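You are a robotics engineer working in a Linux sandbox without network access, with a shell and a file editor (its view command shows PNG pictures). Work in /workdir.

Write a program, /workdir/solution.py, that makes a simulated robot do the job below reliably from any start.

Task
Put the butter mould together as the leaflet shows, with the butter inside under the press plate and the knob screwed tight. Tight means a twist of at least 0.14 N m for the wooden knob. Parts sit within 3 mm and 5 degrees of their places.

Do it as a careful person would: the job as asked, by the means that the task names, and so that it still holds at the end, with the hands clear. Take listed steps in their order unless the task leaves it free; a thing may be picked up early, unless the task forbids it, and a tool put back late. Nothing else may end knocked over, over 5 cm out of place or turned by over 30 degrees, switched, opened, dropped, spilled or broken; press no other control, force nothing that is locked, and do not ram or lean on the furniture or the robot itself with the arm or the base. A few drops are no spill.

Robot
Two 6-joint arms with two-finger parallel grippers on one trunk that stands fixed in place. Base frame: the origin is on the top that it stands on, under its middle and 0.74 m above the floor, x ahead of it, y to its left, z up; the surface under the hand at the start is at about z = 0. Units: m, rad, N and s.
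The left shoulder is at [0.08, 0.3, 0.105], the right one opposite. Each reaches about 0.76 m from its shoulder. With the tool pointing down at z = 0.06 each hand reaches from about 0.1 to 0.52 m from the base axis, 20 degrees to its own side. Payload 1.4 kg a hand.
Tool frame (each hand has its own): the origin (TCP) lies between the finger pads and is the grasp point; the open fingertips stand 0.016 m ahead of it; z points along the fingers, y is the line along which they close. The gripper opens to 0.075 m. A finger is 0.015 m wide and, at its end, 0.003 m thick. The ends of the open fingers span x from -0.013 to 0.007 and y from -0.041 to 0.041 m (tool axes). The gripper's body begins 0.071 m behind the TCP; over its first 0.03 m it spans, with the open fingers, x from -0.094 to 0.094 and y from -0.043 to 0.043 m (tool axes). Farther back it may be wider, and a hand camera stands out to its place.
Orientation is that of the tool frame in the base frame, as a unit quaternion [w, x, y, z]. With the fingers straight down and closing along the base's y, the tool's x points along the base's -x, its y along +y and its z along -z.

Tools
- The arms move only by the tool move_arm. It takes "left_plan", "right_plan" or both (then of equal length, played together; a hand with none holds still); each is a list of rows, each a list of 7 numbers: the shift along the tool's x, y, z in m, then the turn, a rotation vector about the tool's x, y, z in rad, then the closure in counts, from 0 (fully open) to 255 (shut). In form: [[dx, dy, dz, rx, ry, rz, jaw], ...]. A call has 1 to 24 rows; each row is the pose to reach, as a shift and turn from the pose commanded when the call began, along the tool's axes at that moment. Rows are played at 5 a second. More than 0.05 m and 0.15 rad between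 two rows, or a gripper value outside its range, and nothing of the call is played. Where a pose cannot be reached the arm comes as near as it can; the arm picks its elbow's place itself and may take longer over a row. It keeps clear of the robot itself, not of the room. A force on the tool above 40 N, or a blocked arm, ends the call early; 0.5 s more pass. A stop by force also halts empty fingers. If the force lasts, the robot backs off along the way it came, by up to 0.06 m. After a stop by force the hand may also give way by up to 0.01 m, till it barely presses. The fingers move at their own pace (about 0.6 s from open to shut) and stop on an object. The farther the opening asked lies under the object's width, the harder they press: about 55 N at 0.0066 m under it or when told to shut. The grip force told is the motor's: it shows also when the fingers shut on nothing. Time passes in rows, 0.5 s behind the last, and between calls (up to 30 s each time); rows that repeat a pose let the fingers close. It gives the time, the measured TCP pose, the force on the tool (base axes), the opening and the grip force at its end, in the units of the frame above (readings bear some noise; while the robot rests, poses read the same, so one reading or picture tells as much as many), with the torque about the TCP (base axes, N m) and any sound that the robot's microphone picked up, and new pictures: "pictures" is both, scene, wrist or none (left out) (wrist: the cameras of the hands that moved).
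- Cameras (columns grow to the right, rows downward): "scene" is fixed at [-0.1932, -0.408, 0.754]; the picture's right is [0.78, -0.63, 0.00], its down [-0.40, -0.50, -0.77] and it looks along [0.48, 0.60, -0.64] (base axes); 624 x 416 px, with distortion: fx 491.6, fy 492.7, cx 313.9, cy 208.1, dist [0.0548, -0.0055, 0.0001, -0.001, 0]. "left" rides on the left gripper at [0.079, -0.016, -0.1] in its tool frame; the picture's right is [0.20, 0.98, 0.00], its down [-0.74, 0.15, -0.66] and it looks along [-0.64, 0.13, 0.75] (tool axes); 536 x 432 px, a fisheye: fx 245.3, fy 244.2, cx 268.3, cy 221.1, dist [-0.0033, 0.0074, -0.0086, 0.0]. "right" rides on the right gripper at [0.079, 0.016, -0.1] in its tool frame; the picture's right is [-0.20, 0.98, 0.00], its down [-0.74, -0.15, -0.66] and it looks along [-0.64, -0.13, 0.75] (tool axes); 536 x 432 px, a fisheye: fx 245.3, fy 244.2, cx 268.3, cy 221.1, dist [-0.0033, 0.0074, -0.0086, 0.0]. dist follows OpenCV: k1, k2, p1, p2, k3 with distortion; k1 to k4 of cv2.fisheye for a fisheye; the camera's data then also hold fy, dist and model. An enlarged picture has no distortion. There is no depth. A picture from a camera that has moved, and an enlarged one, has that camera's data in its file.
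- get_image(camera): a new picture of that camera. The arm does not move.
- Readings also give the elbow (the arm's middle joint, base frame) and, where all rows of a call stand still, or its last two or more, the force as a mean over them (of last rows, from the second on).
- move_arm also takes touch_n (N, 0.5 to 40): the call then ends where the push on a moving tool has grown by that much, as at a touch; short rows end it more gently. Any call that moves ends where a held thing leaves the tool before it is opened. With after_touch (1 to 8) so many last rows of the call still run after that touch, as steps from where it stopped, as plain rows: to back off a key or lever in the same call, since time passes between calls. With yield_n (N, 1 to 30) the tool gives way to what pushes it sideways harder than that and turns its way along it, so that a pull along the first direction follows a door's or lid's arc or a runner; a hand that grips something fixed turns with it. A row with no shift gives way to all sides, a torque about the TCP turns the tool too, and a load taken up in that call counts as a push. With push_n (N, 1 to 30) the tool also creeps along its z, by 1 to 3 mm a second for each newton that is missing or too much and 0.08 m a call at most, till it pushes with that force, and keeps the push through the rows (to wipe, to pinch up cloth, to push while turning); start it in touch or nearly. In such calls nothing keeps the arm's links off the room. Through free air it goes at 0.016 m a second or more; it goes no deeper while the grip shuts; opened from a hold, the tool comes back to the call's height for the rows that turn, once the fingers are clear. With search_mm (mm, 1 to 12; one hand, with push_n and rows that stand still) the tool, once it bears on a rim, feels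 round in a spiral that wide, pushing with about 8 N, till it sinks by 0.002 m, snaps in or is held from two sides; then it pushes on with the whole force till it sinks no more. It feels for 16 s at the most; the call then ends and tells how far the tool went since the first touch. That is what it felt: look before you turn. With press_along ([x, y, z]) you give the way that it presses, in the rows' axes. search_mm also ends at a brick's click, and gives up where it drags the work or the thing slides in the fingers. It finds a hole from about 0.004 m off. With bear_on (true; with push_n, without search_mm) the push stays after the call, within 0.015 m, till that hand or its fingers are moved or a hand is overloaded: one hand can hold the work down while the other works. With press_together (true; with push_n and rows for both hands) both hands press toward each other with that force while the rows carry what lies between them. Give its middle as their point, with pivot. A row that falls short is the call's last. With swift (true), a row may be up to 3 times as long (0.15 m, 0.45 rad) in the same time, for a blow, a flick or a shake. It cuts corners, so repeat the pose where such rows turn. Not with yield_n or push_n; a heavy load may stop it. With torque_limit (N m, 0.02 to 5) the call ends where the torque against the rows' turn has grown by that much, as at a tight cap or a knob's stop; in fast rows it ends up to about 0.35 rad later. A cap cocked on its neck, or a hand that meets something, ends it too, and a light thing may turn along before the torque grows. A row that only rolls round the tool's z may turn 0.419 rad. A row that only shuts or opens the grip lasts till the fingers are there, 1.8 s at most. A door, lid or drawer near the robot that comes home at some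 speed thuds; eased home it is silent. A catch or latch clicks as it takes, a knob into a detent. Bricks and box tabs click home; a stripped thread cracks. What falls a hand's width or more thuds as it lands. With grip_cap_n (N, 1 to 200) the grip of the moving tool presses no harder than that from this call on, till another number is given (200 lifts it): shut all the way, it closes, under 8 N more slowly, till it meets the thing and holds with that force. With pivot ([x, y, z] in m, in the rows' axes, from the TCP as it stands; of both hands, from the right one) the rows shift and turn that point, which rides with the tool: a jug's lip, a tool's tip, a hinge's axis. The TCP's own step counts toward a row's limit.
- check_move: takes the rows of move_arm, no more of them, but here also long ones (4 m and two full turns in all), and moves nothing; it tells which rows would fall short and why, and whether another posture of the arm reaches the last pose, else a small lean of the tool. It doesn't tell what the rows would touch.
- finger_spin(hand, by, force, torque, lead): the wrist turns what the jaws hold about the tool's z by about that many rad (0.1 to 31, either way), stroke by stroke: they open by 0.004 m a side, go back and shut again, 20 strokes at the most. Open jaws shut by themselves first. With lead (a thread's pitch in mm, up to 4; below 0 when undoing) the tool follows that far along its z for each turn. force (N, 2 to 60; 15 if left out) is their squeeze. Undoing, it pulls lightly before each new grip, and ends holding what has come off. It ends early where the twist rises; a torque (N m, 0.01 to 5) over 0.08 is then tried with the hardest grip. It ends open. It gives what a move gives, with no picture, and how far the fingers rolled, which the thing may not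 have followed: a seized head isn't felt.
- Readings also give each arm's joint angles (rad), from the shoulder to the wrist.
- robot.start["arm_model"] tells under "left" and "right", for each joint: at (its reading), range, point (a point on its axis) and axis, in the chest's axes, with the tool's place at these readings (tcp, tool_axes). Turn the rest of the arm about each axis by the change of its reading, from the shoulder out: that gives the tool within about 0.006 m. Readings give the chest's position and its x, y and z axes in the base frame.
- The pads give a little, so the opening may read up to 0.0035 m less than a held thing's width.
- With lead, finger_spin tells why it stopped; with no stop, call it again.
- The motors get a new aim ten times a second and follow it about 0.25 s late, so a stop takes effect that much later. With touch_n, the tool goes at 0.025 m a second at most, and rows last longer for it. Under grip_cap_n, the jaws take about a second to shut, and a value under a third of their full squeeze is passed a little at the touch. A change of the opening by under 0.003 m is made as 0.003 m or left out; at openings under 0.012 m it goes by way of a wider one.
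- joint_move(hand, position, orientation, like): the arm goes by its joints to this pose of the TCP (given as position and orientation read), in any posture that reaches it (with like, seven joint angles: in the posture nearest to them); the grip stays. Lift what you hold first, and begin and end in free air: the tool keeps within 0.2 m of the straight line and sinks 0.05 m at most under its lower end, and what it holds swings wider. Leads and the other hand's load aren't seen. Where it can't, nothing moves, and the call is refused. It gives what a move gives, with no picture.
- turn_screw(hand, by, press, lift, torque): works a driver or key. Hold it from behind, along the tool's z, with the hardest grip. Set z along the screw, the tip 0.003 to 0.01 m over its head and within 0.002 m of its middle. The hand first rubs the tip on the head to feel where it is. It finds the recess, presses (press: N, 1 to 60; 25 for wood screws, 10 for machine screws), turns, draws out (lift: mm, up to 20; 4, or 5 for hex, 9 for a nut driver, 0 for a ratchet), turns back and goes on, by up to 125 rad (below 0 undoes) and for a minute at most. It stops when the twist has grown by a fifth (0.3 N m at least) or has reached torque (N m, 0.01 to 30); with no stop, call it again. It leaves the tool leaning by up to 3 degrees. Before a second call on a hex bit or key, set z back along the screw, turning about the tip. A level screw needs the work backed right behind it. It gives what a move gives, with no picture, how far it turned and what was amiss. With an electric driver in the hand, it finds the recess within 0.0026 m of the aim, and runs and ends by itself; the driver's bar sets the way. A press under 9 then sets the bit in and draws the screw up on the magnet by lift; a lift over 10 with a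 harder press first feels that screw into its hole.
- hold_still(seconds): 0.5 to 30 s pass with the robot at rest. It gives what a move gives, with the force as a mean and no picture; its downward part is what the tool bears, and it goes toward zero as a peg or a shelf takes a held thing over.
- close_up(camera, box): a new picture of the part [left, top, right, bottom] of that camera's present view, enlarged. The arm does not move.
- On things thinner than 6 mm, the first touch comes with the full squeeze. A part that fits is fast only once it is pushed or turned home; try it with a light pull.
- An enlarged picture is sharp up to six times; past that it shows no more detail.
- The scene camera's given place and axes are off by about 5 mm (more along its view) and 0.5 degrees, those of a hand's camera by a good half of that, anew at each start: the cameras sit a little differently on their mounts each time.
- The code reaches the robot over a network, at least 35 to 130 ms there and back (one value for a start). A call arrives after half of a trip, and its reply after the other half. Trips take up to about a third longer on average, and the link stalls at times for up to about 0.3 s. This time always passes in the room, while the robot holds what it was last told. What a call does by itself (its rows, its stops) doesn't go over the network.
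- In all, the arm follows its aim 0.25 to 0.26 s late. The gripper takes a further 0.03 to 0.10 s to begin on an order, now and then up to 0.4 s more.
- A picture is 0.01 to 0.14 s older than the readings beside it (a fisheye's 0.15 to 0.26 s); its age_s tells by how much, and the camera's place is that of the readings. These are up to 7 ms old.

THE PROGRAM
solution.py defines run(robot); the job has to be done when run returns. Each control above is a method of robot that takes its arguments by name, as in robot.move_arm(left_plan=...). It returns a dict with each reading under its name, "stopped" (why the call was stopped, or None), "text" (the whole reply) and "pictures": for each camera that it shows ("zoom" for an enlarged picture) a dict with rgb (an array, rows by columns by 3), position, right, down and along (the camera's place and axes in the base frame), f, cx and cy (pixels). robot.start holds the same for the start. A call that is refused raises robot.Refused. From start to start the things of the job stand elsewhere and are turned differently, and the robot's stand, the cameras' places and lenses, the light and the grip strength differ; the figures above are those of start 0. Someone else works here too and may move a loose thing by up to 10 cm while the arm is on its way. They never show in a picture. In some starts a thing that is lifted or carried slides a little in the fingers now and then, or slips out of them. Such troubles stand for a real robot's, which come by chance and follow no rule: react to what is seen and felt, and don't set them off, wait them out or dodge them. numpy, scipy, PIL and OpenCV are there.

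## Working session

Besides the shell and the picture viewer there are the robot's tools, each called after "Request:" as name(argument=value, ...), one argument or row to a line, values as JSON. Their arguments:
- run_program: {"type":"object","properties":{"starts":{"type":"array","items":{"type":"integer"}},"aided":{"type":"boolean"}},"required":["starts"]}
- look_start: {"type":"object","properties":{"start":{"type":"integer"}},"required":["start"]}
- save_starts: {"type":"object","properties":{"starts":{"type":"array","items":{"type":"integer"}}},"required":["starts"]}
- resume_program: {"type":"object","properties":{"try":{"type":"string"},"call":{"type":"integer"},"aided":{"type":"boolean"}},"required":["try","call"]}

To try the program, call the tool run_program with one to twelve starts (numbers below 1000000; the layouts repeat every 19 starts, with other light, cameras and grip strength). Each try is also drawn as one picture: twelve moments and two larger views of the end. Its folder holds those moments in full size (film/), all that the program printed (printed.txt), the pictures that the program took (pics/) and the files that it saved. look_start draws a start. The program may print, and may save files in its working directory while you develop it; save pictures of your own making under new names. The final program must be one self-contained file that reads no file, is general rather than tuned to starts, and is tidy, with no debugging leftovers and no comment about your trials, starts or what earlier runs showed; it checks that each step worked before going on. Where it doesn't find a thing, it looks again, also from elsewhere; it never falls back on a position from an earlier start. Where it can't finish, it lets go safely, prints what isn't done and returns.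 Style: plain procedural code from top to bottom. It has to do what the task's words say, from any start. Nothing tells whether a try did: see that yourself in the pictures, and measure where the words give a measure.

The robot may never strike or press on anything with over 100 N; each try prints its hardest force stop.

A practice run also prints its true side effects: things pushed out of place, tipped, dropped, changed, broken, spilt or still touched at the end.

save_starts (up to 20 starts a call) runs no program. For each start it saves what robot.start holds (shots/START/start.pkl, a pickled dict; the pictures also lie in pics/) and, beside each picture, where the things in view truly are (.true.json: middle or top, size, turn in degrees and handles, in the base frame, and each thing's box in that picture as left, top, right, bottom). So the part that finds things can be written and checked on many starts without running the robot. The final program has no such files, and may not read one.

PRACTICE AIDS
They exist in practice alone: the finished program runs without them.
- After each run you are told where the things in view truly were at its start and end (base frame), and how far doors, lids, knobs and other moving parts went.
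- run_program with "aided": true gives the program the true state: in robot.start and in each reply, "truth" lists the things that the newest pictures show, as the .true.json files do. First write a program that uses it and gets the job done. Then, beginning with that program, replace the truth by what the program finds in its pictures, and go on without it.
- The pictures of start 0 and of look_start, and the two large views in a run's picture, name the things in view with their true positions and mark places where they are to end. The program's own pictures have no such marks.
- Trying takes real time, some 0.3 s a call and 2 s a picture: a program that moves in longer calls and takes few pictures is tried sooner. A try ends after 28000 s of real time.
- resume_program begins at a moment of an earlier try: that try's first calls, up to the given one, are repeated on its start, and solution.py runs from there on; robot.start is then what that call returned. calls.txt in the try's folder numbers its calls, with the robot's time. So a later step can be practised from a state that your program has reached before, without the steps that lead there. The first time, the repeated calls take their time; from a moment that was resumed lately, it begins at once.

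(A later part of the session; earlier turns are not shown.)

```bash
cd /workdir; for d in $(ls -d runs/* | tail -6); do echo $d; grep -E "TRIAL.*False|call|relay|INSP|FAIL|stroke" $d/full.txt | cut -c1-130; done
```

```text
runs/019_start0
runs/019_start3
INSPECT side 0.53 236 -0.2 [ 1.7 -0.1 -1.7 -0.4 -0.8  0. ] [('true 0', 0)]
pick side left pitch 0.1 relay
INSPECT side 0.59 270 0.1 [-1.3 -0.1 -0.7 -0.3  0.5 -0.1] [('true 0', 0)]
FAIL Lost end []
runs/019_start5
INSPECT side 0.62 277 1.2 [ 1.  -0.7 -1.1 -0.9 -1.2 -0.1] [('true 0', 0)]
INSPECT side 0.59 330 0.3 [-0.9  0.2  0.3 -0.2 -0.  -0.3] [('true 0', 0)]
INSPECT end 0.52 96 -0.1 [ 2.   0.3 -0.4 -0.6 -0.4  0.1] [('true 0', 0)]
INSPECT end 0.54 101 -0.1 [ 1.8  0.7 -0.5 -0.4 -0.7 -0.2] [('true 0', 0)]
INSPECT clamp 0.56 206 -0.7 [-0.5 -0.1 -0.8  0.3  0.1 -0.2] [('true 0', 0)]
TRIAL clamp False 6.2 [-0.6 -3.   5.7  0.4  0.4  0.7] [('true 6', 1)]
TRIAL clamp False 5.9 [-1.2 -3.6  5.7  0.1  0.2  0.3] [('true 6', 0)]
TRIAL clamp False 6.3 [-1.  -1.   5.9  0.7  0.3  0.6] [('true 6', 1)]
TRIAL clamp False 6.1 [-1.2 -5.3  5.9  0.   0.2  0.2] [('true 6', 0)]
TRIAL clamp False 6.6 [-1.1 -1.2  6.1  0.8  0.5  0.6] [('true 6', 1)]
TRIAL clamp False 6.7 [-1.2 -1.4  6.1  0.6  0.6  0.8] [('true 6', 1)]
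TRIAL clamp False 6.4 [-1.2 -5.   6.   0.6  0.3  0.6] [('true 6', 1)]
FAIL Trouble the clamp does not go into its place ['clamp']
runs/019_start6
INSPECT side 0.69 280 0.9 [ 0.6 -0.4 -1.  -0.9 -1.  -0.1] [('true 0', 0)]
INSPECT side 0.68 268 2.0 [ 0.3 -0.1 -0.3 -0.9 -1.3 -0.2] [('true 0', 0)]
INSPECT end 0.63 88 -1.7 [-0.6  0.1 -1.8  0.   0.1 -0. ] [('true 0', 0)]
INSPECT end 0.35 108 -0.4 [-1.3 -0.8 -0.7  0.  -0.4 -0.4] [('true 0', 0)]
TRIAL clamp False 5.5 [ 0.8 -4.   5.5  0.1 -0.   0.1] [('true 6', 1)]
INSPECT clamp 0.52 243 0.2 [ 0.5 -0.1  0.1  0.1 -0.1 -0. ] [('true 0', 0)]
pick clamp right pitch 0.0 relay
INSPECT clamp 0.52 186 -1.1 [-0.1  0.8 -1.9 -0.8 -0.7 -0.1] [('true 0', 0)]
INSPECT butter 0.72 173 -4.0 [ 3.6  0.5 -4.2 -0.  -0.1 -0.2] [('true 0', 0)]
INSPECT plate 0.66 303 3.8 [ 0.3  0.6  2.9  0.1 -0.8 -0.3] [('true 0', 0)]
stroke left 25 0.0
INSPECT knob 0.60 188 0.7 [-0.6 -0.5  0.5 -0.2 -0.5 -0. ] [('true 0', 0)]
   [call 396 move_arm: stopped in row 5 (left hand): the torque grew by the amount asked; the commanded pose is now the measured o
   [call 400 move_arm: stopped in row 3 (left hand): the torque grew by the amount asked; the commanded pose is now the measured o
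INSPECT knob 0.59 185 1.2 [-0.   1.   1.1 -0.  -0.5  0.1] [('true 0', 0)]
runs/019_start7
TRIAL side False 8.8 [ 2.5  4.1  8.6 -0.3  0.1 -0.1] [('true 10', 0)]
INSPECT side 0.43 337 0.8 [-0.5 -0.1 -0.5 -0.5  0.7 -0. ] [('true 0', 0)]
INSPECT side 0.36 288 -0.7 [ 0.4 -0.4 -1.  -0.3  0.2 -0.1] [('true 0', 0)]
FAIL Lost end []
runs/019_start9
INSPECT side 0.76 252 1.4 [ 0.9 -0.3 -0.8 -0.9 -1.2  0.1] [('true 0', 0)]
INSPECT side 0.77 259 0.7 [-1.8  0.3 -0.6  0.3  0.7 -0.3] [('true 0', 0)]
INSPECT end 0.58 108 0.8 [-2.  -0.1 -0.2 -0.7  1.6 -0.1] [('true 0', 0)]
TRIAL end False 60.2 [ 3.2  2.4 59.4  0.8  1.3  0.1] [('true 60', 1)]
INSPECT end 0.56 104 0.3 [-1.5  0.7 -0.5 -0.5  1.2 -0.3] [('true 0', 0)]
INSPECT clamp 0.64 204 -2.2 [ 0.6 -0.7 -2.4  0.6 -0.1  0.4] [('true 0', 0)]
TRIAL clamp False 6.0 [ 3.7  4.3  5.1  1.2 -0.8 -0.7] [('true 6', 1)]
TRIAL clamp False 7.1 [ 3.   5.   5.9  1.4 -1.1 -0.3] [('true 6', 1)]
TRIAL clamp False 6.8 [ 2.7  4.2  5.8  1.3 -0.9 -0.5] [('true 6', 1)]
TRIAL clamp False 6.7 [ 2.7  3.9  5.8  1.2 -0.9 -0.8] [('true 6', 1)]
TRIAL clamp False 7.7 [ 2.8  5.4  6.3  1.  -1.4 -0.2] [('true 6', 1)]
TRIAL clamp False 7.1 [ 2.9  7.6  5.9  1.1 -1.1 -0.8] [('true 6', 1)]
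INSPECT clamp 0.56 236 0.4 [ 0.7 -0.4 -0.3  0.2 -0.7  0.4] [('true 0', 0)]
INSPECT butter 0.63 203 0.9 [-0.8 -1.5  0.8  0.1  0.   0.3] [('true 0', 0)]
TRIAL plate False 10.3 [-1.6  1.1  5.6  0.8  4.2 -0.2] [('true 1', 3)]
INSPECT plate 0.66 260 4.8 [-0.3  0.9  2.   0.1  2.6 -0.1] [('true 0', 0)]
TRIAL knob False 11.4 [-0.5  2.  11.2  0.3  0.5 -0.1] [('true 11', 1)]
TRIAL knob False 10.6 [ 1.9  0.2 10.4  0.8 -0.  -0.1] [('true 11', 0)]
TRIAL knob False 11.6 [-0.2  4.3 11.4  0.2  0.5 -0.2] [('true 11', 1)]
stroke left 25 0.10000000000000056
INSPECT knob 0.61 187 0.0 [ 1.8 -0.9 -0.   0.2  0.1  0.1] [('true 0', 0)]
   [call 545 move_arm: stopped in row 6 (left hand): the torque grew by the amount asked; the commanded pose is now the measured o
   [call 549 move_arm: stopped in row 3 (left hand): the torque grew by the amount asked; the commanded pose is now the measured o
INSPECT knob 0.60 187 0.3 [ 0.3 -0.4  0.1 -0.1 -0.6  0. ] [('true 0', 0)]
```

```bash
cd /workdir; ls; wc -l src/*.py; cat build.py ed.py
```

```text
build.py
dev
ed.py
mont.py
pics
runs
shots
solution.py
src
start0
tr.py
  256 src/a_shapes.py
  284 src/b_vision.py
   81 src/c_arm.py
  206 src/d_plan.py
  115 src/e_move.py
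  169 src/f_survey.py
  309 src/g_task.py
   55 src/z_debug.py
 1475 total
import sys,glob,re
final='--final' in sys.argv
extra=[a for a in sys.argv[1:] if a.endswith('.py')]
src=''.join(open(f).read() for f in sorted(glob.glob('/workdir/src/[a-y]_*.py')))
if final:
    src=''.join(l for l in src.splitlines(True) if not l.rstrip().endswith('#dbg'))
else:
    src+=open('/workdir/src/z_debug.py').read()
for f in extra: src+='\n\n'+open(f).read()
open('/workdir/dev/sol.py' if '--lib' in sys.argv else '/workdir/solution.py','w').write(src)
def sub(f,a,b):
    f='/workdir/src/'+f if not f.startswith('/') else f
    import glob
    if not f.endswith('.py'): f=glob.glob(f+'_*.py')[0]
    s=open(f).read();assert s.count(a)>=1,(f,a);open(f,'w').write(s.replace(a,b))
def between(f,a,b,new):
    import glob
    f=glob.glob('/workdir/src/'+f+'_*.py')[0];s=open(f).read();i=s.index(a);j=s.index(b,i) if b else len(s);open(f,'w').write(s[:i]+new+s[j:])
```

```bash
cd /workdir; cat src/a_shapes.py src/b_vision.py
```

```text
"""Puts the butter mould together: sides, ends, clamps, butter, press plate, knob.

Every part has an edge model that is fitted to the hand cameras' pictures.  A first
look round finds the parts and calibrates both arms.  Each part is then picked up,
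lined up with its place by sight, felt home, and checked before the next one.
Poses are 4 x 4 matrices in the base frame, in metres; shapes are given in millimetres.
"""
import itertools
from types import SimpleNamespace

import cv2
import numpy as np
from scipy.optimize import least_squares
from scipy.spatial import ConvexHull
from scipy.spatial.transform import Rotation

MM = 1e-3
DEG = np.pi / 180
HANDS = ('left', 'right')
RANDOM = np.random.default_rng(0)


class Trouble(Exception):
    """A step did not work out; the text says why."""


class Lost(Trouble):
    """A thing is not where it was taken to be."""


# ---------------------------------------------------------------- poses

def pose(rotation=np.eye(3), position=(0, 0, 0)):
    T = np.eye(4)
    T[:3, :3] = rotation
    T[:3, 3] = position
    return T


def shift(x=0.0, y=0.0, z=0.0):
    return pose(position=(x, y, z))


def turn(axis, angle):
    """Rotation(s) about the x, y or z axis (0, 1, 2)."""
    T = np.tile(np.eye(4), np.shape(angle) + (1, 1))
    i, j = (axis + 1) % 3, (axis + 2) % 3
    T[..., i, i] = T[..., j, j] = np.cos(angle)
    T[..., j, i] = np.sin(angle)
    T[..., i, j] = -np.sin(angle)
    return T


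def flat(x, y, z, yaw):
    """Upright pose(s) at a place, turned by yaw."""
    x, y, z, yaw = np.broadcast_arrays(x, y, z, yaw)
    T = turn(2, yaw)
    T[..., :3, 3] = np.stack([x, y, z], -1)
    return T


def inv(T):
    return np.linalg.inv(T)


def moved(T, points):
    return points @ np.swapaxes(T[..., :3, :3], -1, -2) + (T[:3, 3] if T.ndim == 2 else T[..., None, :3, 3])


def from_step(step):
    """Pose from a shift and a rotation vector."""
    return pose(Rotation.from_rotvec(step[3:]).as_matrix(), step[:3])


def to_step(T):
    return np.r_[T[:3, 3], Rotation.from_matrix(T[:3, :3]).as_rotvec()]


def about(point, T):
    """The motion T carried out about a point instead of the origin."""
    return shift(*point) @ T @ shift(*-np.asarray(point))


def unit(v):
    return v / (np.linalg.norm(v, axis=-1, keepdims=True) + 1e-12)


def yaw_of(T):
    return np.arctan2(T[1, 0] - T[0, 1], T[0, 0] + T[1, 1])


def lean_of(T):
    return np.arccos(np.clip(T[2, 2], -1, 1))


# ---------------------------------------------------------------- shapes
# A shape holds samples of its edges (point, direction, the normals of the two faces
# that meet there, length, colour, the radius it is rounded to) and the convex pieces that it is made of.

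# Mean and spread of each material: log brightness, log red/green, log green/blue,
# all taken against the table top's own.
COLOURS = {
    'table': ((-0.1, 0.0, 0.0), (0.4, 0.03, 0.04)),
    'wood': ((0.0, 0.1, 0.2), (0.45, 0.05, 0.065)),
    'walnut': ((-0.7, 0.15, 0.04), (0.45, 0.08, 0.1)),
    'red': ((-0.65, 0.78, -0.03), (0.5, 0.22, 0.12)),
    'yellow': ((0.3, -0.02, 0.47), (0.35, 0.05, 0.13)),
    'slate': ((-0.5, -0.22, -0.23), (0.4, 0.045, 0.05)),
    'white': ((0.45, -0.11, -0.09), (0.3, 0.04, 0.06)),
    'black': ((-1.5, -0.18, -0.22), (0.4, 0.07, 0.09)),
}
COLOUR = {name: i for i, name in enumerate(COLOURS)}
EDGE_KEYS = ('point', 'along', 'face1', 'face2', 'length', 'smooth', 'colour', 'radius')
RADII = {'wood': 0.0, 'walnut': 0.0, 'slate': 0.0, 'white': 0.0, 'black': 0.0, 'yellow': 2.0}


def make_shape(edges, pieces):
    shape = {key: np.array(values) for key, values in zip(EDGE_KEYS, zip(*edges))}
    shape['pieces'] = pieces
    return with_planes(shape)


def with_planes(shape):
    planes = [np.unique(ConvexHull(piece).equations.round(7), axis=0) for piece in shape['pieces']]
    shape['planes'] = np.vstack(planes)
    shape['first'] = np.cumsum([0] + [len(p) for p in planes[:-1]])
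    shape['corners'] = np.vstack(shape['pieces'])
    return shape


def box_corners(box):
    return np.array(list(itertools.product(*np.reshape(box, (3, 2))))) * MM


def mirrored(x0, x1, y0, y1, z0, z1):
    """A box with its mirror images in x and y."""
    return list({(*sorted((a * x0, a * x1)), *sorted((b * y0, b * y1)), z0, z1)
                 for a in (1, -1) for b in (1, -1)})


def joined_boxes(boxes, colour):
    """The shape that some boxes (x0, x1, y0, y1, z0, z1) make together."""
    spans = np.reshape(boxes, (-1, 3, 2)).astype(float)
    grid = [np.unique(spans[:, axis]) for axis in range(3)]
    cells = np.stack(np.meshgrid(*[(g[1:] + g[:-1]) / 2 for g in grid], indexing='ij'), -1)[..., None, :]
    full = np.pad(((cells > spans[..., 0]) & (cells < spans[..., 1])).all(-1).any(-1), 1)
    edges = []
    for a in range(3):
        b, c = (a + 1) % 3, (a + 2) % 3
        for j, k in itertools.product(range(len(grid[b])), range(len(grid[c]))):
            round_line = full.transpose(a, b, c)[1:-1, j:j + 2, k:k + 2].reshape(-1, 4)
            i = 0
            for filled, run in itertools.groupby(map(tuple, round_line)):
                n = len(list(run))
                begin, end = grid[a][i] + 0.7, grid[a][i + n] - 0.7
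                i += n
                if sum(filled) in (1, 3):
                    out = np.array(filled, float) @ [[1, 1], [1, -1], [-1, 1], [-1, -1]]
                    count = max(1, round((end - begin) / 1.5))
                    for s in begin + (np.arange(count) + 0.5) * (end - begin) / count:
                        point = np.roll([s, grid[b][j], grid[c][k]], a) * MM
                        edges.append((point, np.eye(3)[a], np.eye(3)[b] * out[0], np.eye(3)[c] * out[1],
                                      (end - begin) / count * MM, False, COLOUR[colour],
                                      RADII[colour] * MM * (sum(filled) == 1)))
    return make_shape(edges, [box_corners(box) for box in boxes])


def turned(profile, rims, colour):
    """A shape of revolution about z from its (radius, height) profile; rims lists its sharp corners."""
    profile = np.array([(0, profile[0][1]), *profile, (0, profile[-1][1])]) * MM
    slopes = unit(np.diff(profile, axis=0))
    normals = [np.array([dz, 0, -dr]) for dr, dz in slopes]
    step = 6 * DEG
    edges = []
    for i in rims:
        radius, z = profile[i + 1]
        for R in turn(2, np.arange(60) * step)[:, :3, :3]:
            edges.append((R @ [radius, 0, z], R[:, 1], R @ normals[i], R @ normals[i + 1],
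                          radius * step, False, COLOUR[colour], 0))
    pieces = []
    half = turn(2, step / 2)[:3, :3]
    for i in range(1, len(profile) - 2):
        length = np.linalg.norm(profile[i + 1] - profile[i])
        count = max(1, round(length / (2 * MM)))
        for R in turn(2, np.arange(60) * step)[:, :3, :3]:
            for s in (np.arange(count) + 0.5) / count:
                radius, z = profile[i] + s * (profile[i + 1] - profile[i])
                edges.append((R @ [radius, 0, z], R @ [slopes[i, 0], 0, slopes[i, 1]], R @ half @ normals[i],
                              R @ half.T @ normals[i], length / count, True, COLOUR[colour], 0))
        pieces.append(np.array([R @ [radius, 0, z] for radius, z in profile[i:i + 2]
                                for R in turn(2, np.arange(12) * 30 * DEG)[:, :3, :3]]))
    return make_shape(edges, pieces)


def combined(members):
    """One rigid shape from (shape, pose) pairs."""
    shape = {key: np.concatenate([s[key] for s, _ in members]) for key in EDGE_KEYS[4:]}
    shape['point'] = np.vstack([moved(T, s['point']) for s, T in members])
    for key in ('along', 'face1', 'face2'):
        shape[key] = np.vstack([s[key] @ T[:3, :3].T for s, T in members])
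    shape['pieces'] = [moved(T, piece) for s, T in members for piece in s['pieces']]
    return with_planes(shape)


def slotted_board(x, y, z, floor, slot_x, slot_y0, slot_y1, colour):
    """A board with two slots along x."""
    return joined_boxes([(-x, x, -y, y, 0, floor), (-x, x, -slot_y0, slot_y0, 0, z)]
                        + mirrored(-x, x, slot_y1, y, 0, z) + mirrored(slot_x, x, -y, y, 0, z), colour)


# Each part's origin is the middle of its foot; x runs along it, the fingers close along y.
# A side has its grooves on the +y face.
SHAPES = {
    'base': slotted_board(120, 62, 22, 12, 100.4, 27.6, 42.4, 'wood'),
    'side holder': slotted_board(115, 55, 24, 10, 101, 22.1, 37.9, 'slate'),
    'end holder': slotted_board(45, 55, 24, 10, 33.6, 22.8, 37.2, 'slate'),
    'side': joined_boxes([(-100, 100, -7, 2, 0, 64), (-77.6, 77.6, -7, 2, 0, 70), (-59.6, 59.6, -7, 7, 0, 70)]
                         + mirrored(72.6, 100, -7, 7, 0, 64) + mirrored(72.6, 77.6, -7, 7, 0, 70)
                         + mirrored(93.2, 100, -7, 7, 0, 70), 'wood'),
    'end': joined_boxes([(-32.5, 32.5, -6, 6, 0, 60)], 'wood'),
    'clamp': joined_boxes([(-55, 55, -7, 7, 25, 40)] + mirrored(43, 55, -7, 7, 0, 40), 'walnut'),
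    'butter': joined_boxes([(-57, 57, -25, 25, 0, 50)], 'yellow'),
    'plate': combined([(joined_boxes([(-59, 59, -27, 27, 0, 18)], 'wood'), np.eye(4)),
                       (turned([(4, 18), (4, 32)], (0, 1), 'yellow'), np.eye(4))]),
    'knob': turned([(13, 0), (12.5, 6), (9, 14), (16, 20), (16, 33), (12, 38)], (0, 3, 4, 5), 'red'),
}
SHAPES['dish'] = joined_boxes([(-80, 80, -50, 50, 0, 4)], 'white')
IN_HOLDER = (shift(0, -0.03, 0.01), shift(0, 0.03, 0.01))
for board in ('side', 'end'):
    SHAPES[board + 's'] = combined([(SHAPES[board + ' holder'], np.eye(4))] + [(SHAPES[board], T) for T in IN_HOLDER])


def hand_shape(width):
    """The fingers and the gripper's body in the tool frame, for an opening."""
    finger = np.array([(x, y, z) for xs, ys, z in (((-7, 6), (0, 3), 16), ((-15, 7), (0, 5.5), -4),
                                                   ((-62, 9), (0, 23), -54), ((-75, 9), (0, 24), -70))
                       for x in xs for y in ys]) * MM + (0, width / 2, 0)
    return with_planes({'pieces': [finger, finger * (1, -1, 1), box_corners((-85, 9, -48, 48, -100, -64))]})


def hidden_by(shape, points, eye):
    """Which points (in the shape's frame) the shape hides from the eye."""
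    normals, offsets = shape['planes'][:, :3], shape['planes'][:, 3]
    height = points @ normals.T + offsets
    rate = (eye @ normals.T + offsets) - height
    rate[np.abs(rate) < 1e-12] = 1e-12
    t = -height / rate
    enter = np.maximum.reduceat(np.where(rate < 0, t, 0), shape['first'], axis=1)
    leave = np.minimum.reduceat(np.where(rate > 0, t, 1), shape['first'], axis=1)
    return (np.maximum(enter, 0) < np.minimum(leave, 1)).any(1)


def gap_to(shape, points):
    """Roughly how far each point (in the shape's frame) lies outside the shape."""
    height = points @ shape['planes'][:, :3].T + shape['planes'][:, 3]
    return np.maximum.reduceat(height, shape['first'], axis=-1).min(-1)


# ---------------------------------------------------------------- pictures
# A view holds the pictures taken from one place (the whole one first, then enlarged
# ones), the camera's pose, and the shapes with poses that may hide things from it.

def camera_pose(picture):
    u, _, vt = np.linalg.svd(np.c_[picture['right'], picture['down'], picture['along']])
    return pose(u @ vt, picture['position'])


def project(picture, points):
    """Pixels of points given in the camera's frame."""
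    x, y, z = points[..., 0], points[..., 1], points[..., 2]
    if picture.get('model') == 'fisheye':
        radius = np.hypot(x, y) + 1e-12
        angle = np.arctan2(radius, z)
        scale = angle * np.polyval([*picture['dist'][::-1], 1], angle ** 2) / radius
        x, y = x * scale, y * scale
    else:
        x, y = x / np.maximum(z, 1e-3), y / np.maximum(z, 1e-3)
        if picture.get('model'):
            k1, k2, p1, p2, k3 = picture['dist']
            r2 = np.minimum(x * x + y * y, 2)
            scale = 1 + r2 * (k1 + r2 * (k2 + r2 * k3))
            x, y = x * scale + 2 * p1 * x * y + p2 * (r2 + 2 * x * x), y * scale + 2 * p2 * x * y + p1 * (r2 + 2 * y * y)
    return np.stack([picture['f'] * x + picture['cx'], picture.get('fy', picture['f']) * y + picture['cy']], -1)


def in_picture(picture, pixels, margin=3):
    rows, columns = picture['rgb'].shape[:2]
    u, v = pixels[..., 0], pixels[..., 1]
    inside = (u > margin) & (v > margin) & (u < columns - 1 - margin) & (v < rows - 1 - margin)
    if picture.get('model') == 'fisheye':
        inside &= np.hypot(u - picture['cx'], v - picture['cy']) < columns / 2 - 6 - margin
    return inside


def sample(image, pixels):
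    pixels = pixels.astype(np.float32)
    return cv2.remap(image, pixels[..., 0], pixels[..., 1], cv2.INTER_LINEAR, borderMode=cv2.BORDER_REPLICATE)


def tints(picture):
    """Log brightness and the two log colour ratios of each pixel."""
    if 'tints' not in picture:
        light = np.log(cv2.GaussianBlur(picture['rgb'].astype(np.float32), (0, 0), 0.8) + 4)
        picture['tints'] = np.dstack([light.mean(2), light[..., 0] - light[..., 1], light[..., 1] - light[..., 2]])
    return picture['tints']


def table_tint(views):
    """The commonest warm tint on the work top, as these views of one camera show it."""
    spots = np.stack(np.meshgrid(np.arange(0.08, 0.58, 0.01), np.arange(-0.55, 0.7, 0.01), [0]), -1).reshape(-1, 3)
    seen = []
    for view in views:
        picture = view['pictures'][0]
        pixels = project(picture, moved(inv(view['camera']), spots))
        seen.append(sample(tints(picture), pixels[None, in_picture(picture, pixels)])[0])
    seen = np.vstack(seen)
    seen = seen[(seen[:, 1] > 0.04) & (seen[:, 0] > 3.3)]
    bins = np.arange(0, 0.6, 0.01)
    counts = cv2.GaussianBlur(np.histogram2d(seen[:, 1], seen[:, 2], [bins, bins])[0], (0, 0), 2)
    mode = bins[list(np.unravel_index(counts.argmax(), counts.shape))] + 0.005
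    return np.median(seen[(np.abs(seen[:, 1:] - mode) < 0.04).all(1)], 0)


def materials(view, picture):
    """For each pixel, how likely each of the materials is."""
    if 'materials' not in picture:
        tint = tints(picture) - np.float32(view['arm'].table)
        odds = np.array([(1 + cv2.transform(((tint - np.float32(mean)) / np.float32(spread)) ** 2, np.ones((1, 3))) / 8)
                         ** np.float32(-5.5) / np.float32(np.prod(spread)) for mean, spread in COLOURS.values()])
        picture['materials'] = odds / (odds.sum(0) + np.float32(1e-3))
    return picture['materials']


def material_at(maps, colour, pixels):
    u = np.clip(pixels[..., 0] + 0.5, 0, maps.shape[2] - 1).astype(int)
    v = np.clip(pixels[..., 1] + 0.5, 0, maps.shape[1] - 1).astype(int)
    return maps[colour, v, u]


def unhidden(view, points, others):
    """Which points (in the base frame) neither the hand nor the other things hide."""
    free = np.ones(len(points), bool)
    for shape, T in list(others) + view['screens']:
        back = inv(T)
        free[free] = ~hidden_by(shape, moved(back, points[free]), moved(back, view['camera'][:3, 3]))
    return free


# ---------------------------------------------------------------- fitting shapes to pictures

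def edge_marks(view, pictures, shape, T, others, reach):
    """Looks across each visible edge of the shape, in the sharpest picture that shows it.

    Gives, for each sample, how a small step of the shape moves it across its edge (in
    pixels), and the offsets and strengths of the picture's edges within reach pixels.
    """
    in_camera = inv(view['camera']) @ T
    to_eye = inv(in_camera)[:3, 3] - shape['point']
    facing1, facing2 = (to_eye * shape['face1']).sum(1), (to_eye * shape['face2']).sum(1)
    front1, front2 = facing1 > 0, facing2 > 0
    index = np.nonzero(np.where(shape['smooth'], front1 != front2, front1 | front2))[0]
    bulge = unit(shape['face1'] * abs(facing2)[:, None] + shape['face2'] * abs(facing1)[:, None])
    rounded = shape['point'] + shape['radius'][:, None] * (bulge - shape['face1'] - shape['face2'])
    points = moved(in_camera, rounded[index])
    ahead = points + 1e-4 * shape['along'][index] @ in_camera[:3, :3].T
    best, scale = np.full(len(index), -1), np.zeros(len(index))
    for k, picture in enumerate(pictures):
        pixels = project(picture, points)
        stretch = np.linalg.norm(project(picture, ahead) - pixels, axis=1) / 1e-4
        better = in_picture(picture, pixels) & (points[:, 2] > 0.01) & (stretch > scale)
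        best[better], scale[better] = k, stretch[better]
    run = np.cumsum(scale * shape['length'][index])
    spacing = max(4.0, run[-1] / 900)
    keep = (best >= 0) & (np.diff(run // spacing, prepend=0) > 0)
    outward = shape['face1'][index] + shape['face2'][index]
    keep[keep] = unhidden(view, moved(T, shape['point'][index] + 1e-4 * outward)[keep], [(shape, T), *others])
    marks = []
    for k, picture in enumerate(pictures):
        mine = keep & (best == k)
        if not mine.any():
            continue
        i = index[mine]
        pixels = project(picture, points[mine])
        slope = np.stack([project(picture, points[mine] + 1e-5 * axis) - pixels for axis in in_camera[:3, :3].T], -1) / 1e-5
        tangent = unit(np.einsum('nij,nj->ni', slope, shape['along'][i]))
        normal = np.c_[-tangent[:, 1], tangent[:, 0]]
        normal *= np.where(np.einsum('ni,nij,nj->n', normal, slope, outward[mine]) < 0, -1, 1)[:, None]
        across = np.einsum('ni,nij->nj', normal, slope)
        offsets = np.arange(-reach - 4, reach + 4.1, 0.5)
        line = pixels[:, None] + offsets[:, None] * normal[:, None]
        if 'light' not in picture:
            picture['light'] = np.log(cv2.GaussianBlur(picture['rgb'].astype(np.float32), (0, 0), 0.6) + 12)
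        light = sum(sample(picture['light'], line + s * tangent[:, None]) for s in (-2.2, -0.7, 0.7, 2.2)) / 4
        change = np.linalg.norm(light[:, 9:-7] - light[:, 7:-9], axis=-1)
        before, middle, after = change[:, :-2], change[:, 1:-1], change[:, 2:]
        floor = 0.035 ** 2 + (4 * np.percentile(change, 25)) ** 2
        own = material_at(materials(view, picture), shape['colour'][i][:, None], line)
        sums = np.cumsum(own, axis=1)
        inside, outside = (sums[:, 7:-11] - sums[:, 1:-17]) / 6, (sums[:, 16:-2] - sums[:, 10:-8]) / 6
        outline = (front1 != front2)[i][:, None]
        strength = middle ** 2 / (middle ** 2 + floor) * (middle >= before) * (middle > after)
        weight = strength * np.where(outline, 0.15 + 0.35 * inside + 0.5 * inside * (1 - outside), 0.15 + 0.35 * inside)
        place = offsets[9:-9] + 0.25 * (before - after) / np.minimum(before - 2 * middle + after, -1e-9)
        top = np.argsort(-weight, axis=1)[:, :5]
        marks.append((np.c_[across, np.cross(shape['point'][i], across)],
                      *(np.take_along_axis(a, top, 1) for a in (place, weight, strength * (0.3 + 0.7 * inside)))))
    return [np.vstack(part) for part in zip(*marks)]


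def settle(marks, steps, prior, origin, blurs):
    """Draws each trial step toward the nearest edges; gives the steps, their scores and information."""
    across, place, weight, _ = marks
    for blur in blurs:
        miss = place - (steps @ across.T)[..., None]
        match = weight * np.exp(-0.5 * (miss / blur) ** 2)
        share = match / (match.sum(-1, keepdims=True) + 0.12)
        noise = 2 * max(blur, 0.8) ** 2
        information = (across.T * share.sum(-1)[:, None]) @ across / noise
        pull = (share * miss).sum(-1) @ across / noise + (origin - steps) @ prior
        steps = steps + np.linalg.solve(information + prior, pull[..., None])[..., 0]
    scores = match.max(-1).sum(-1) - 0.5 * ((steps - origin) @ prior * (steps - origin)).sum(-1)
    return steps, scores, information


def fit(view, shape, guess, spread, others=(), search=True):
    """Fits a shape's pose to a view.

    spread is how far the guess may be off: three shifts and three turns along the shape's
    own axes.  Gives the pose, the share of its edges that the pictures bear out, the
    number of edge samples and the information that they give.
    """
    prior = np.diag(np.asarray(spread, float) ** -2)
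    T = guess
    whole = view['pictures'][:1]
    rounds = [(whole, 18, 2.5), (whole, 7, 1.2)] if search else []
    rounds += [(whole, 3, 0)] + [(view['pictures'], 5, 0)] * (1 + (len(view['pictures']) > 1))
    for pictures, reach, blur in rounds:
        marks = edge_marks(view, pictures, shape, T, others, reach)
        if not marks or len(marks[0]) < 15:
            return {'pose': guess, 'match': 0.0, 'count': 0}
        across, place, weight, strength = marks
        origin = to_step(inv(T) @ guess)
        steps = np.zeros((1, 6))
        if blur:
            width = np.linalg.cholesky(inv(prior + across.T @ across / len(across) / (0.45 * reach) ** 2))
            steps = np.r_[steps, RANDOM.normal(size=(700, 6)) @ width.T * RANDOM.uniform(0.2, 1, (700, 1))]
            miss = np.float32(place[::2]) - np.float32(steps @ across[::2].T)[..., None]
            scores = (np.float32(weight[::2]) / (1 + (miss / np.float32(blur)) ** 2)).max(-1).sum(-1)
            steps = steps[np.r_[0, np.argsort(-scores)[:15]]]
        blurs = [b for b in (3, 2.5, 2, 1.6) if b <= 1.4 * blur] + [1.4, 1.2, 1, 0.9, 0.8, 0.8]
        steps, scores, information = settle(marks, steps, prior, origin, blurs)
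        best = scores.argmax()
        T = T @ from_step(steps[best])
    miss = place - (across @ steps[best])[:, None]
    match = (strength * np.exp(-0.5 * (miss / 1.2) ** 2)).max(1).mean()
    return {'pose': T, 'match': match, 'count': len(across), 'information': information[best]}


def outline_maps(view, others):
    """Blurred materials of the view's whole picture, and where the hand and the other things leave it clear."""
    picture = view['pictures'][0]
    clear = in_picture(picture, np.stack(np.indices(picture['rgb'].shape[:2])[::-1], -1)).astype(np.uint8)
    for shape, T in view['screens'] + list(others):
        for piece in shape['pieces']:
            points = moved(inv(view['camera']) @ T, piece[::len(piece) // 17 + 1])
            mixed = (points[:, None] + np.linspace(0, 1, 5)[:, None, None, None] * (points - points[:, None])).reshape(-1, 3)
            pixels = project(picture, mixed[mixed[:, 2] > 0])
            if len(pixels):
                cv2.fillConvexPoly(clear, cv2.convexHull(np.clip(pixels, -2000, 2000).astype(np.int32)), 0)
    return np.array([cv2.GaussianBlur(m, (0, 0), 1.2) for m in materials(view, picture)] + [clear], np.float32)


def outline_scores(views, shape, poses, depth):
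    """How well the shape's colour fills its outline, and ends there, at each of the poses."""
    sharp = np.nonzero(~shape['smooth'])[0]
    run = np.cumsum(shape['length'][sharp])
    i = sharp[np.searchsorted(run, (np.arange(130) + 0.5) / 130 * run[-1])]
    point, along, face1, face2, colour = (shape[key][i] for key in ('point', 'along', 'face1', 'face2', 'colour'))
    gained, seen, most = np.zeros((3, len(poses)))
    for view, maps in views:
        picture = view['pictures'][0]
        in_camera = inv(view['camera']) @ poses
        to_eye = inv(in_camera)[:, None, :3, 3] - point
        h, s = np.nonzero(((to_eye * face1).sum(-1) > 0) != ((to_eye * face2).sum(-1) > 0))
        out = np.cross(along[s], unit(to_eye[h, s]))
        length = np.linalg.norm(out, axis=1)
        out = unit(out) * np.sign((out * (face1 + face2)[s]).sum(1))[:, None] * depth
        pair = project(picture, moved(in_camera[h], point[s, None] + out[:, None] * [[-1], [1]]))
        near = np.minimum(1, picture['f'] / 900 / np.linalg.norm(to_eye[h, s], axis=1)) ** 2
        clear = length * material_at(maps, -1, pair).min(1)
        inside, outside = material_at(maps, colour[s, None], pair).T
        paper = material_at(maps, COLOUR['white'], pair[:, 1]) * (colour[s] != COLOUR['yellow'])
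        whole = np.bincount(h, length, len(poses)) + 1e-9
        gained += np.bincount(h, near * clear * (inside * (1 - paper) - outside), len(poses)) / whole
        seen += np.bincount(h, near * clear, len(poses)) / whole
        most = np.maximum(most, np.bincount(h, near, len(poses)) / (np.bincount(h, minlength=len(poses)) + 1e-9))
    return gained / np.maximum(seen, 0.6 * most + 1e-3)


def find(views, shape, rest, area, others=(), count=3, period=np.pi, wobble=0.0):
    """The likeliest poses, with scores, of a shape that lies in the pose rest, moved and turned on the table.

    area is (x0, x1, y0, y1); wobble (rad) is how far the cameras may be off level.
    """
    views = [(view, outline_maps(view, others)) for view in views]
    middles = moved(rest, np.array([piece.mean(0) for piece in shape['pieces']]))
    own = np.unique(shape['colour'])
    spots = np.stack(np.meshgrid(np.arange(*area[:2], 0.007), np.arange(*area[2:], 0.007)), -1).reshape(-1, 2)
    yaws = np.arange(0, period, 7.5 * DEG)
    probes = moved(rest, shape['point'][::len(shape['point']) // 14 + 1])
    probes += 0.25 * (middles[np.linalg.norm(probes[:, None] - middles, axis=-1).argmin(1)] - probes)

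    def filled(points):
        total, weight = np.zeros((2, len(points)))
        for view, maps in views:
            pixels = project(view['pictures'][0], moved(inv(view['camera']), points))
            clear = material_at(maps, -1, pixels)
            total += (sum(material_at(maps, c, pixels) for c in own) * clear).sum(1)
            weight += clear.sum(1)
        return total / np.maximum(weight, 0.5 * points.shape[1])

    top = moved(rest, shape['corners'])[:, 2].max()
    column = np.c_[spots, np.zeros(len(spots))][:, None] + np.linspace(0.1, 0.9, 5)[:, None] * (0, 0, top)
    spots = spots[filled(column) > 0.08]
    if not len(spots):
        return []
    poses = flat(spots[:, :1], spots[:, 1:], 0, yaws).reshape(-1, 4, 4)
    poses = poses[np.argsort(-filled(moved(poses, probes)))[:1500]] @ rest
    scores = outline_scores(views, shape, poses, 0.006)
    found = []
    while len(found) < count and scores.max() > 0.1:
        T = poses[scores.argmax()]
        scores[np.linalg.norm(poses[:, :3, 3] - T[:3, 3], axis=1) < 0.03] = 0
        for size in (1, 0.7, 0.4, 0.2):
            steps = RANDOM.normal(size=(50, 6)) * size * [0.004, 0.004, 0.1 * wobble, wobble, wobble, 0.05]
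            tried = np.array([T] + [about(T[:3, 3], from_step(step)) @ T for step in steps])
            score = outline_scores(views, shape, tried, 0.003 + 0.002 * size)
            T = tried[score.argmax()]
        found.append((score.max(), T))
    return sorted(found, key=lambda pair: -pair[0])
```

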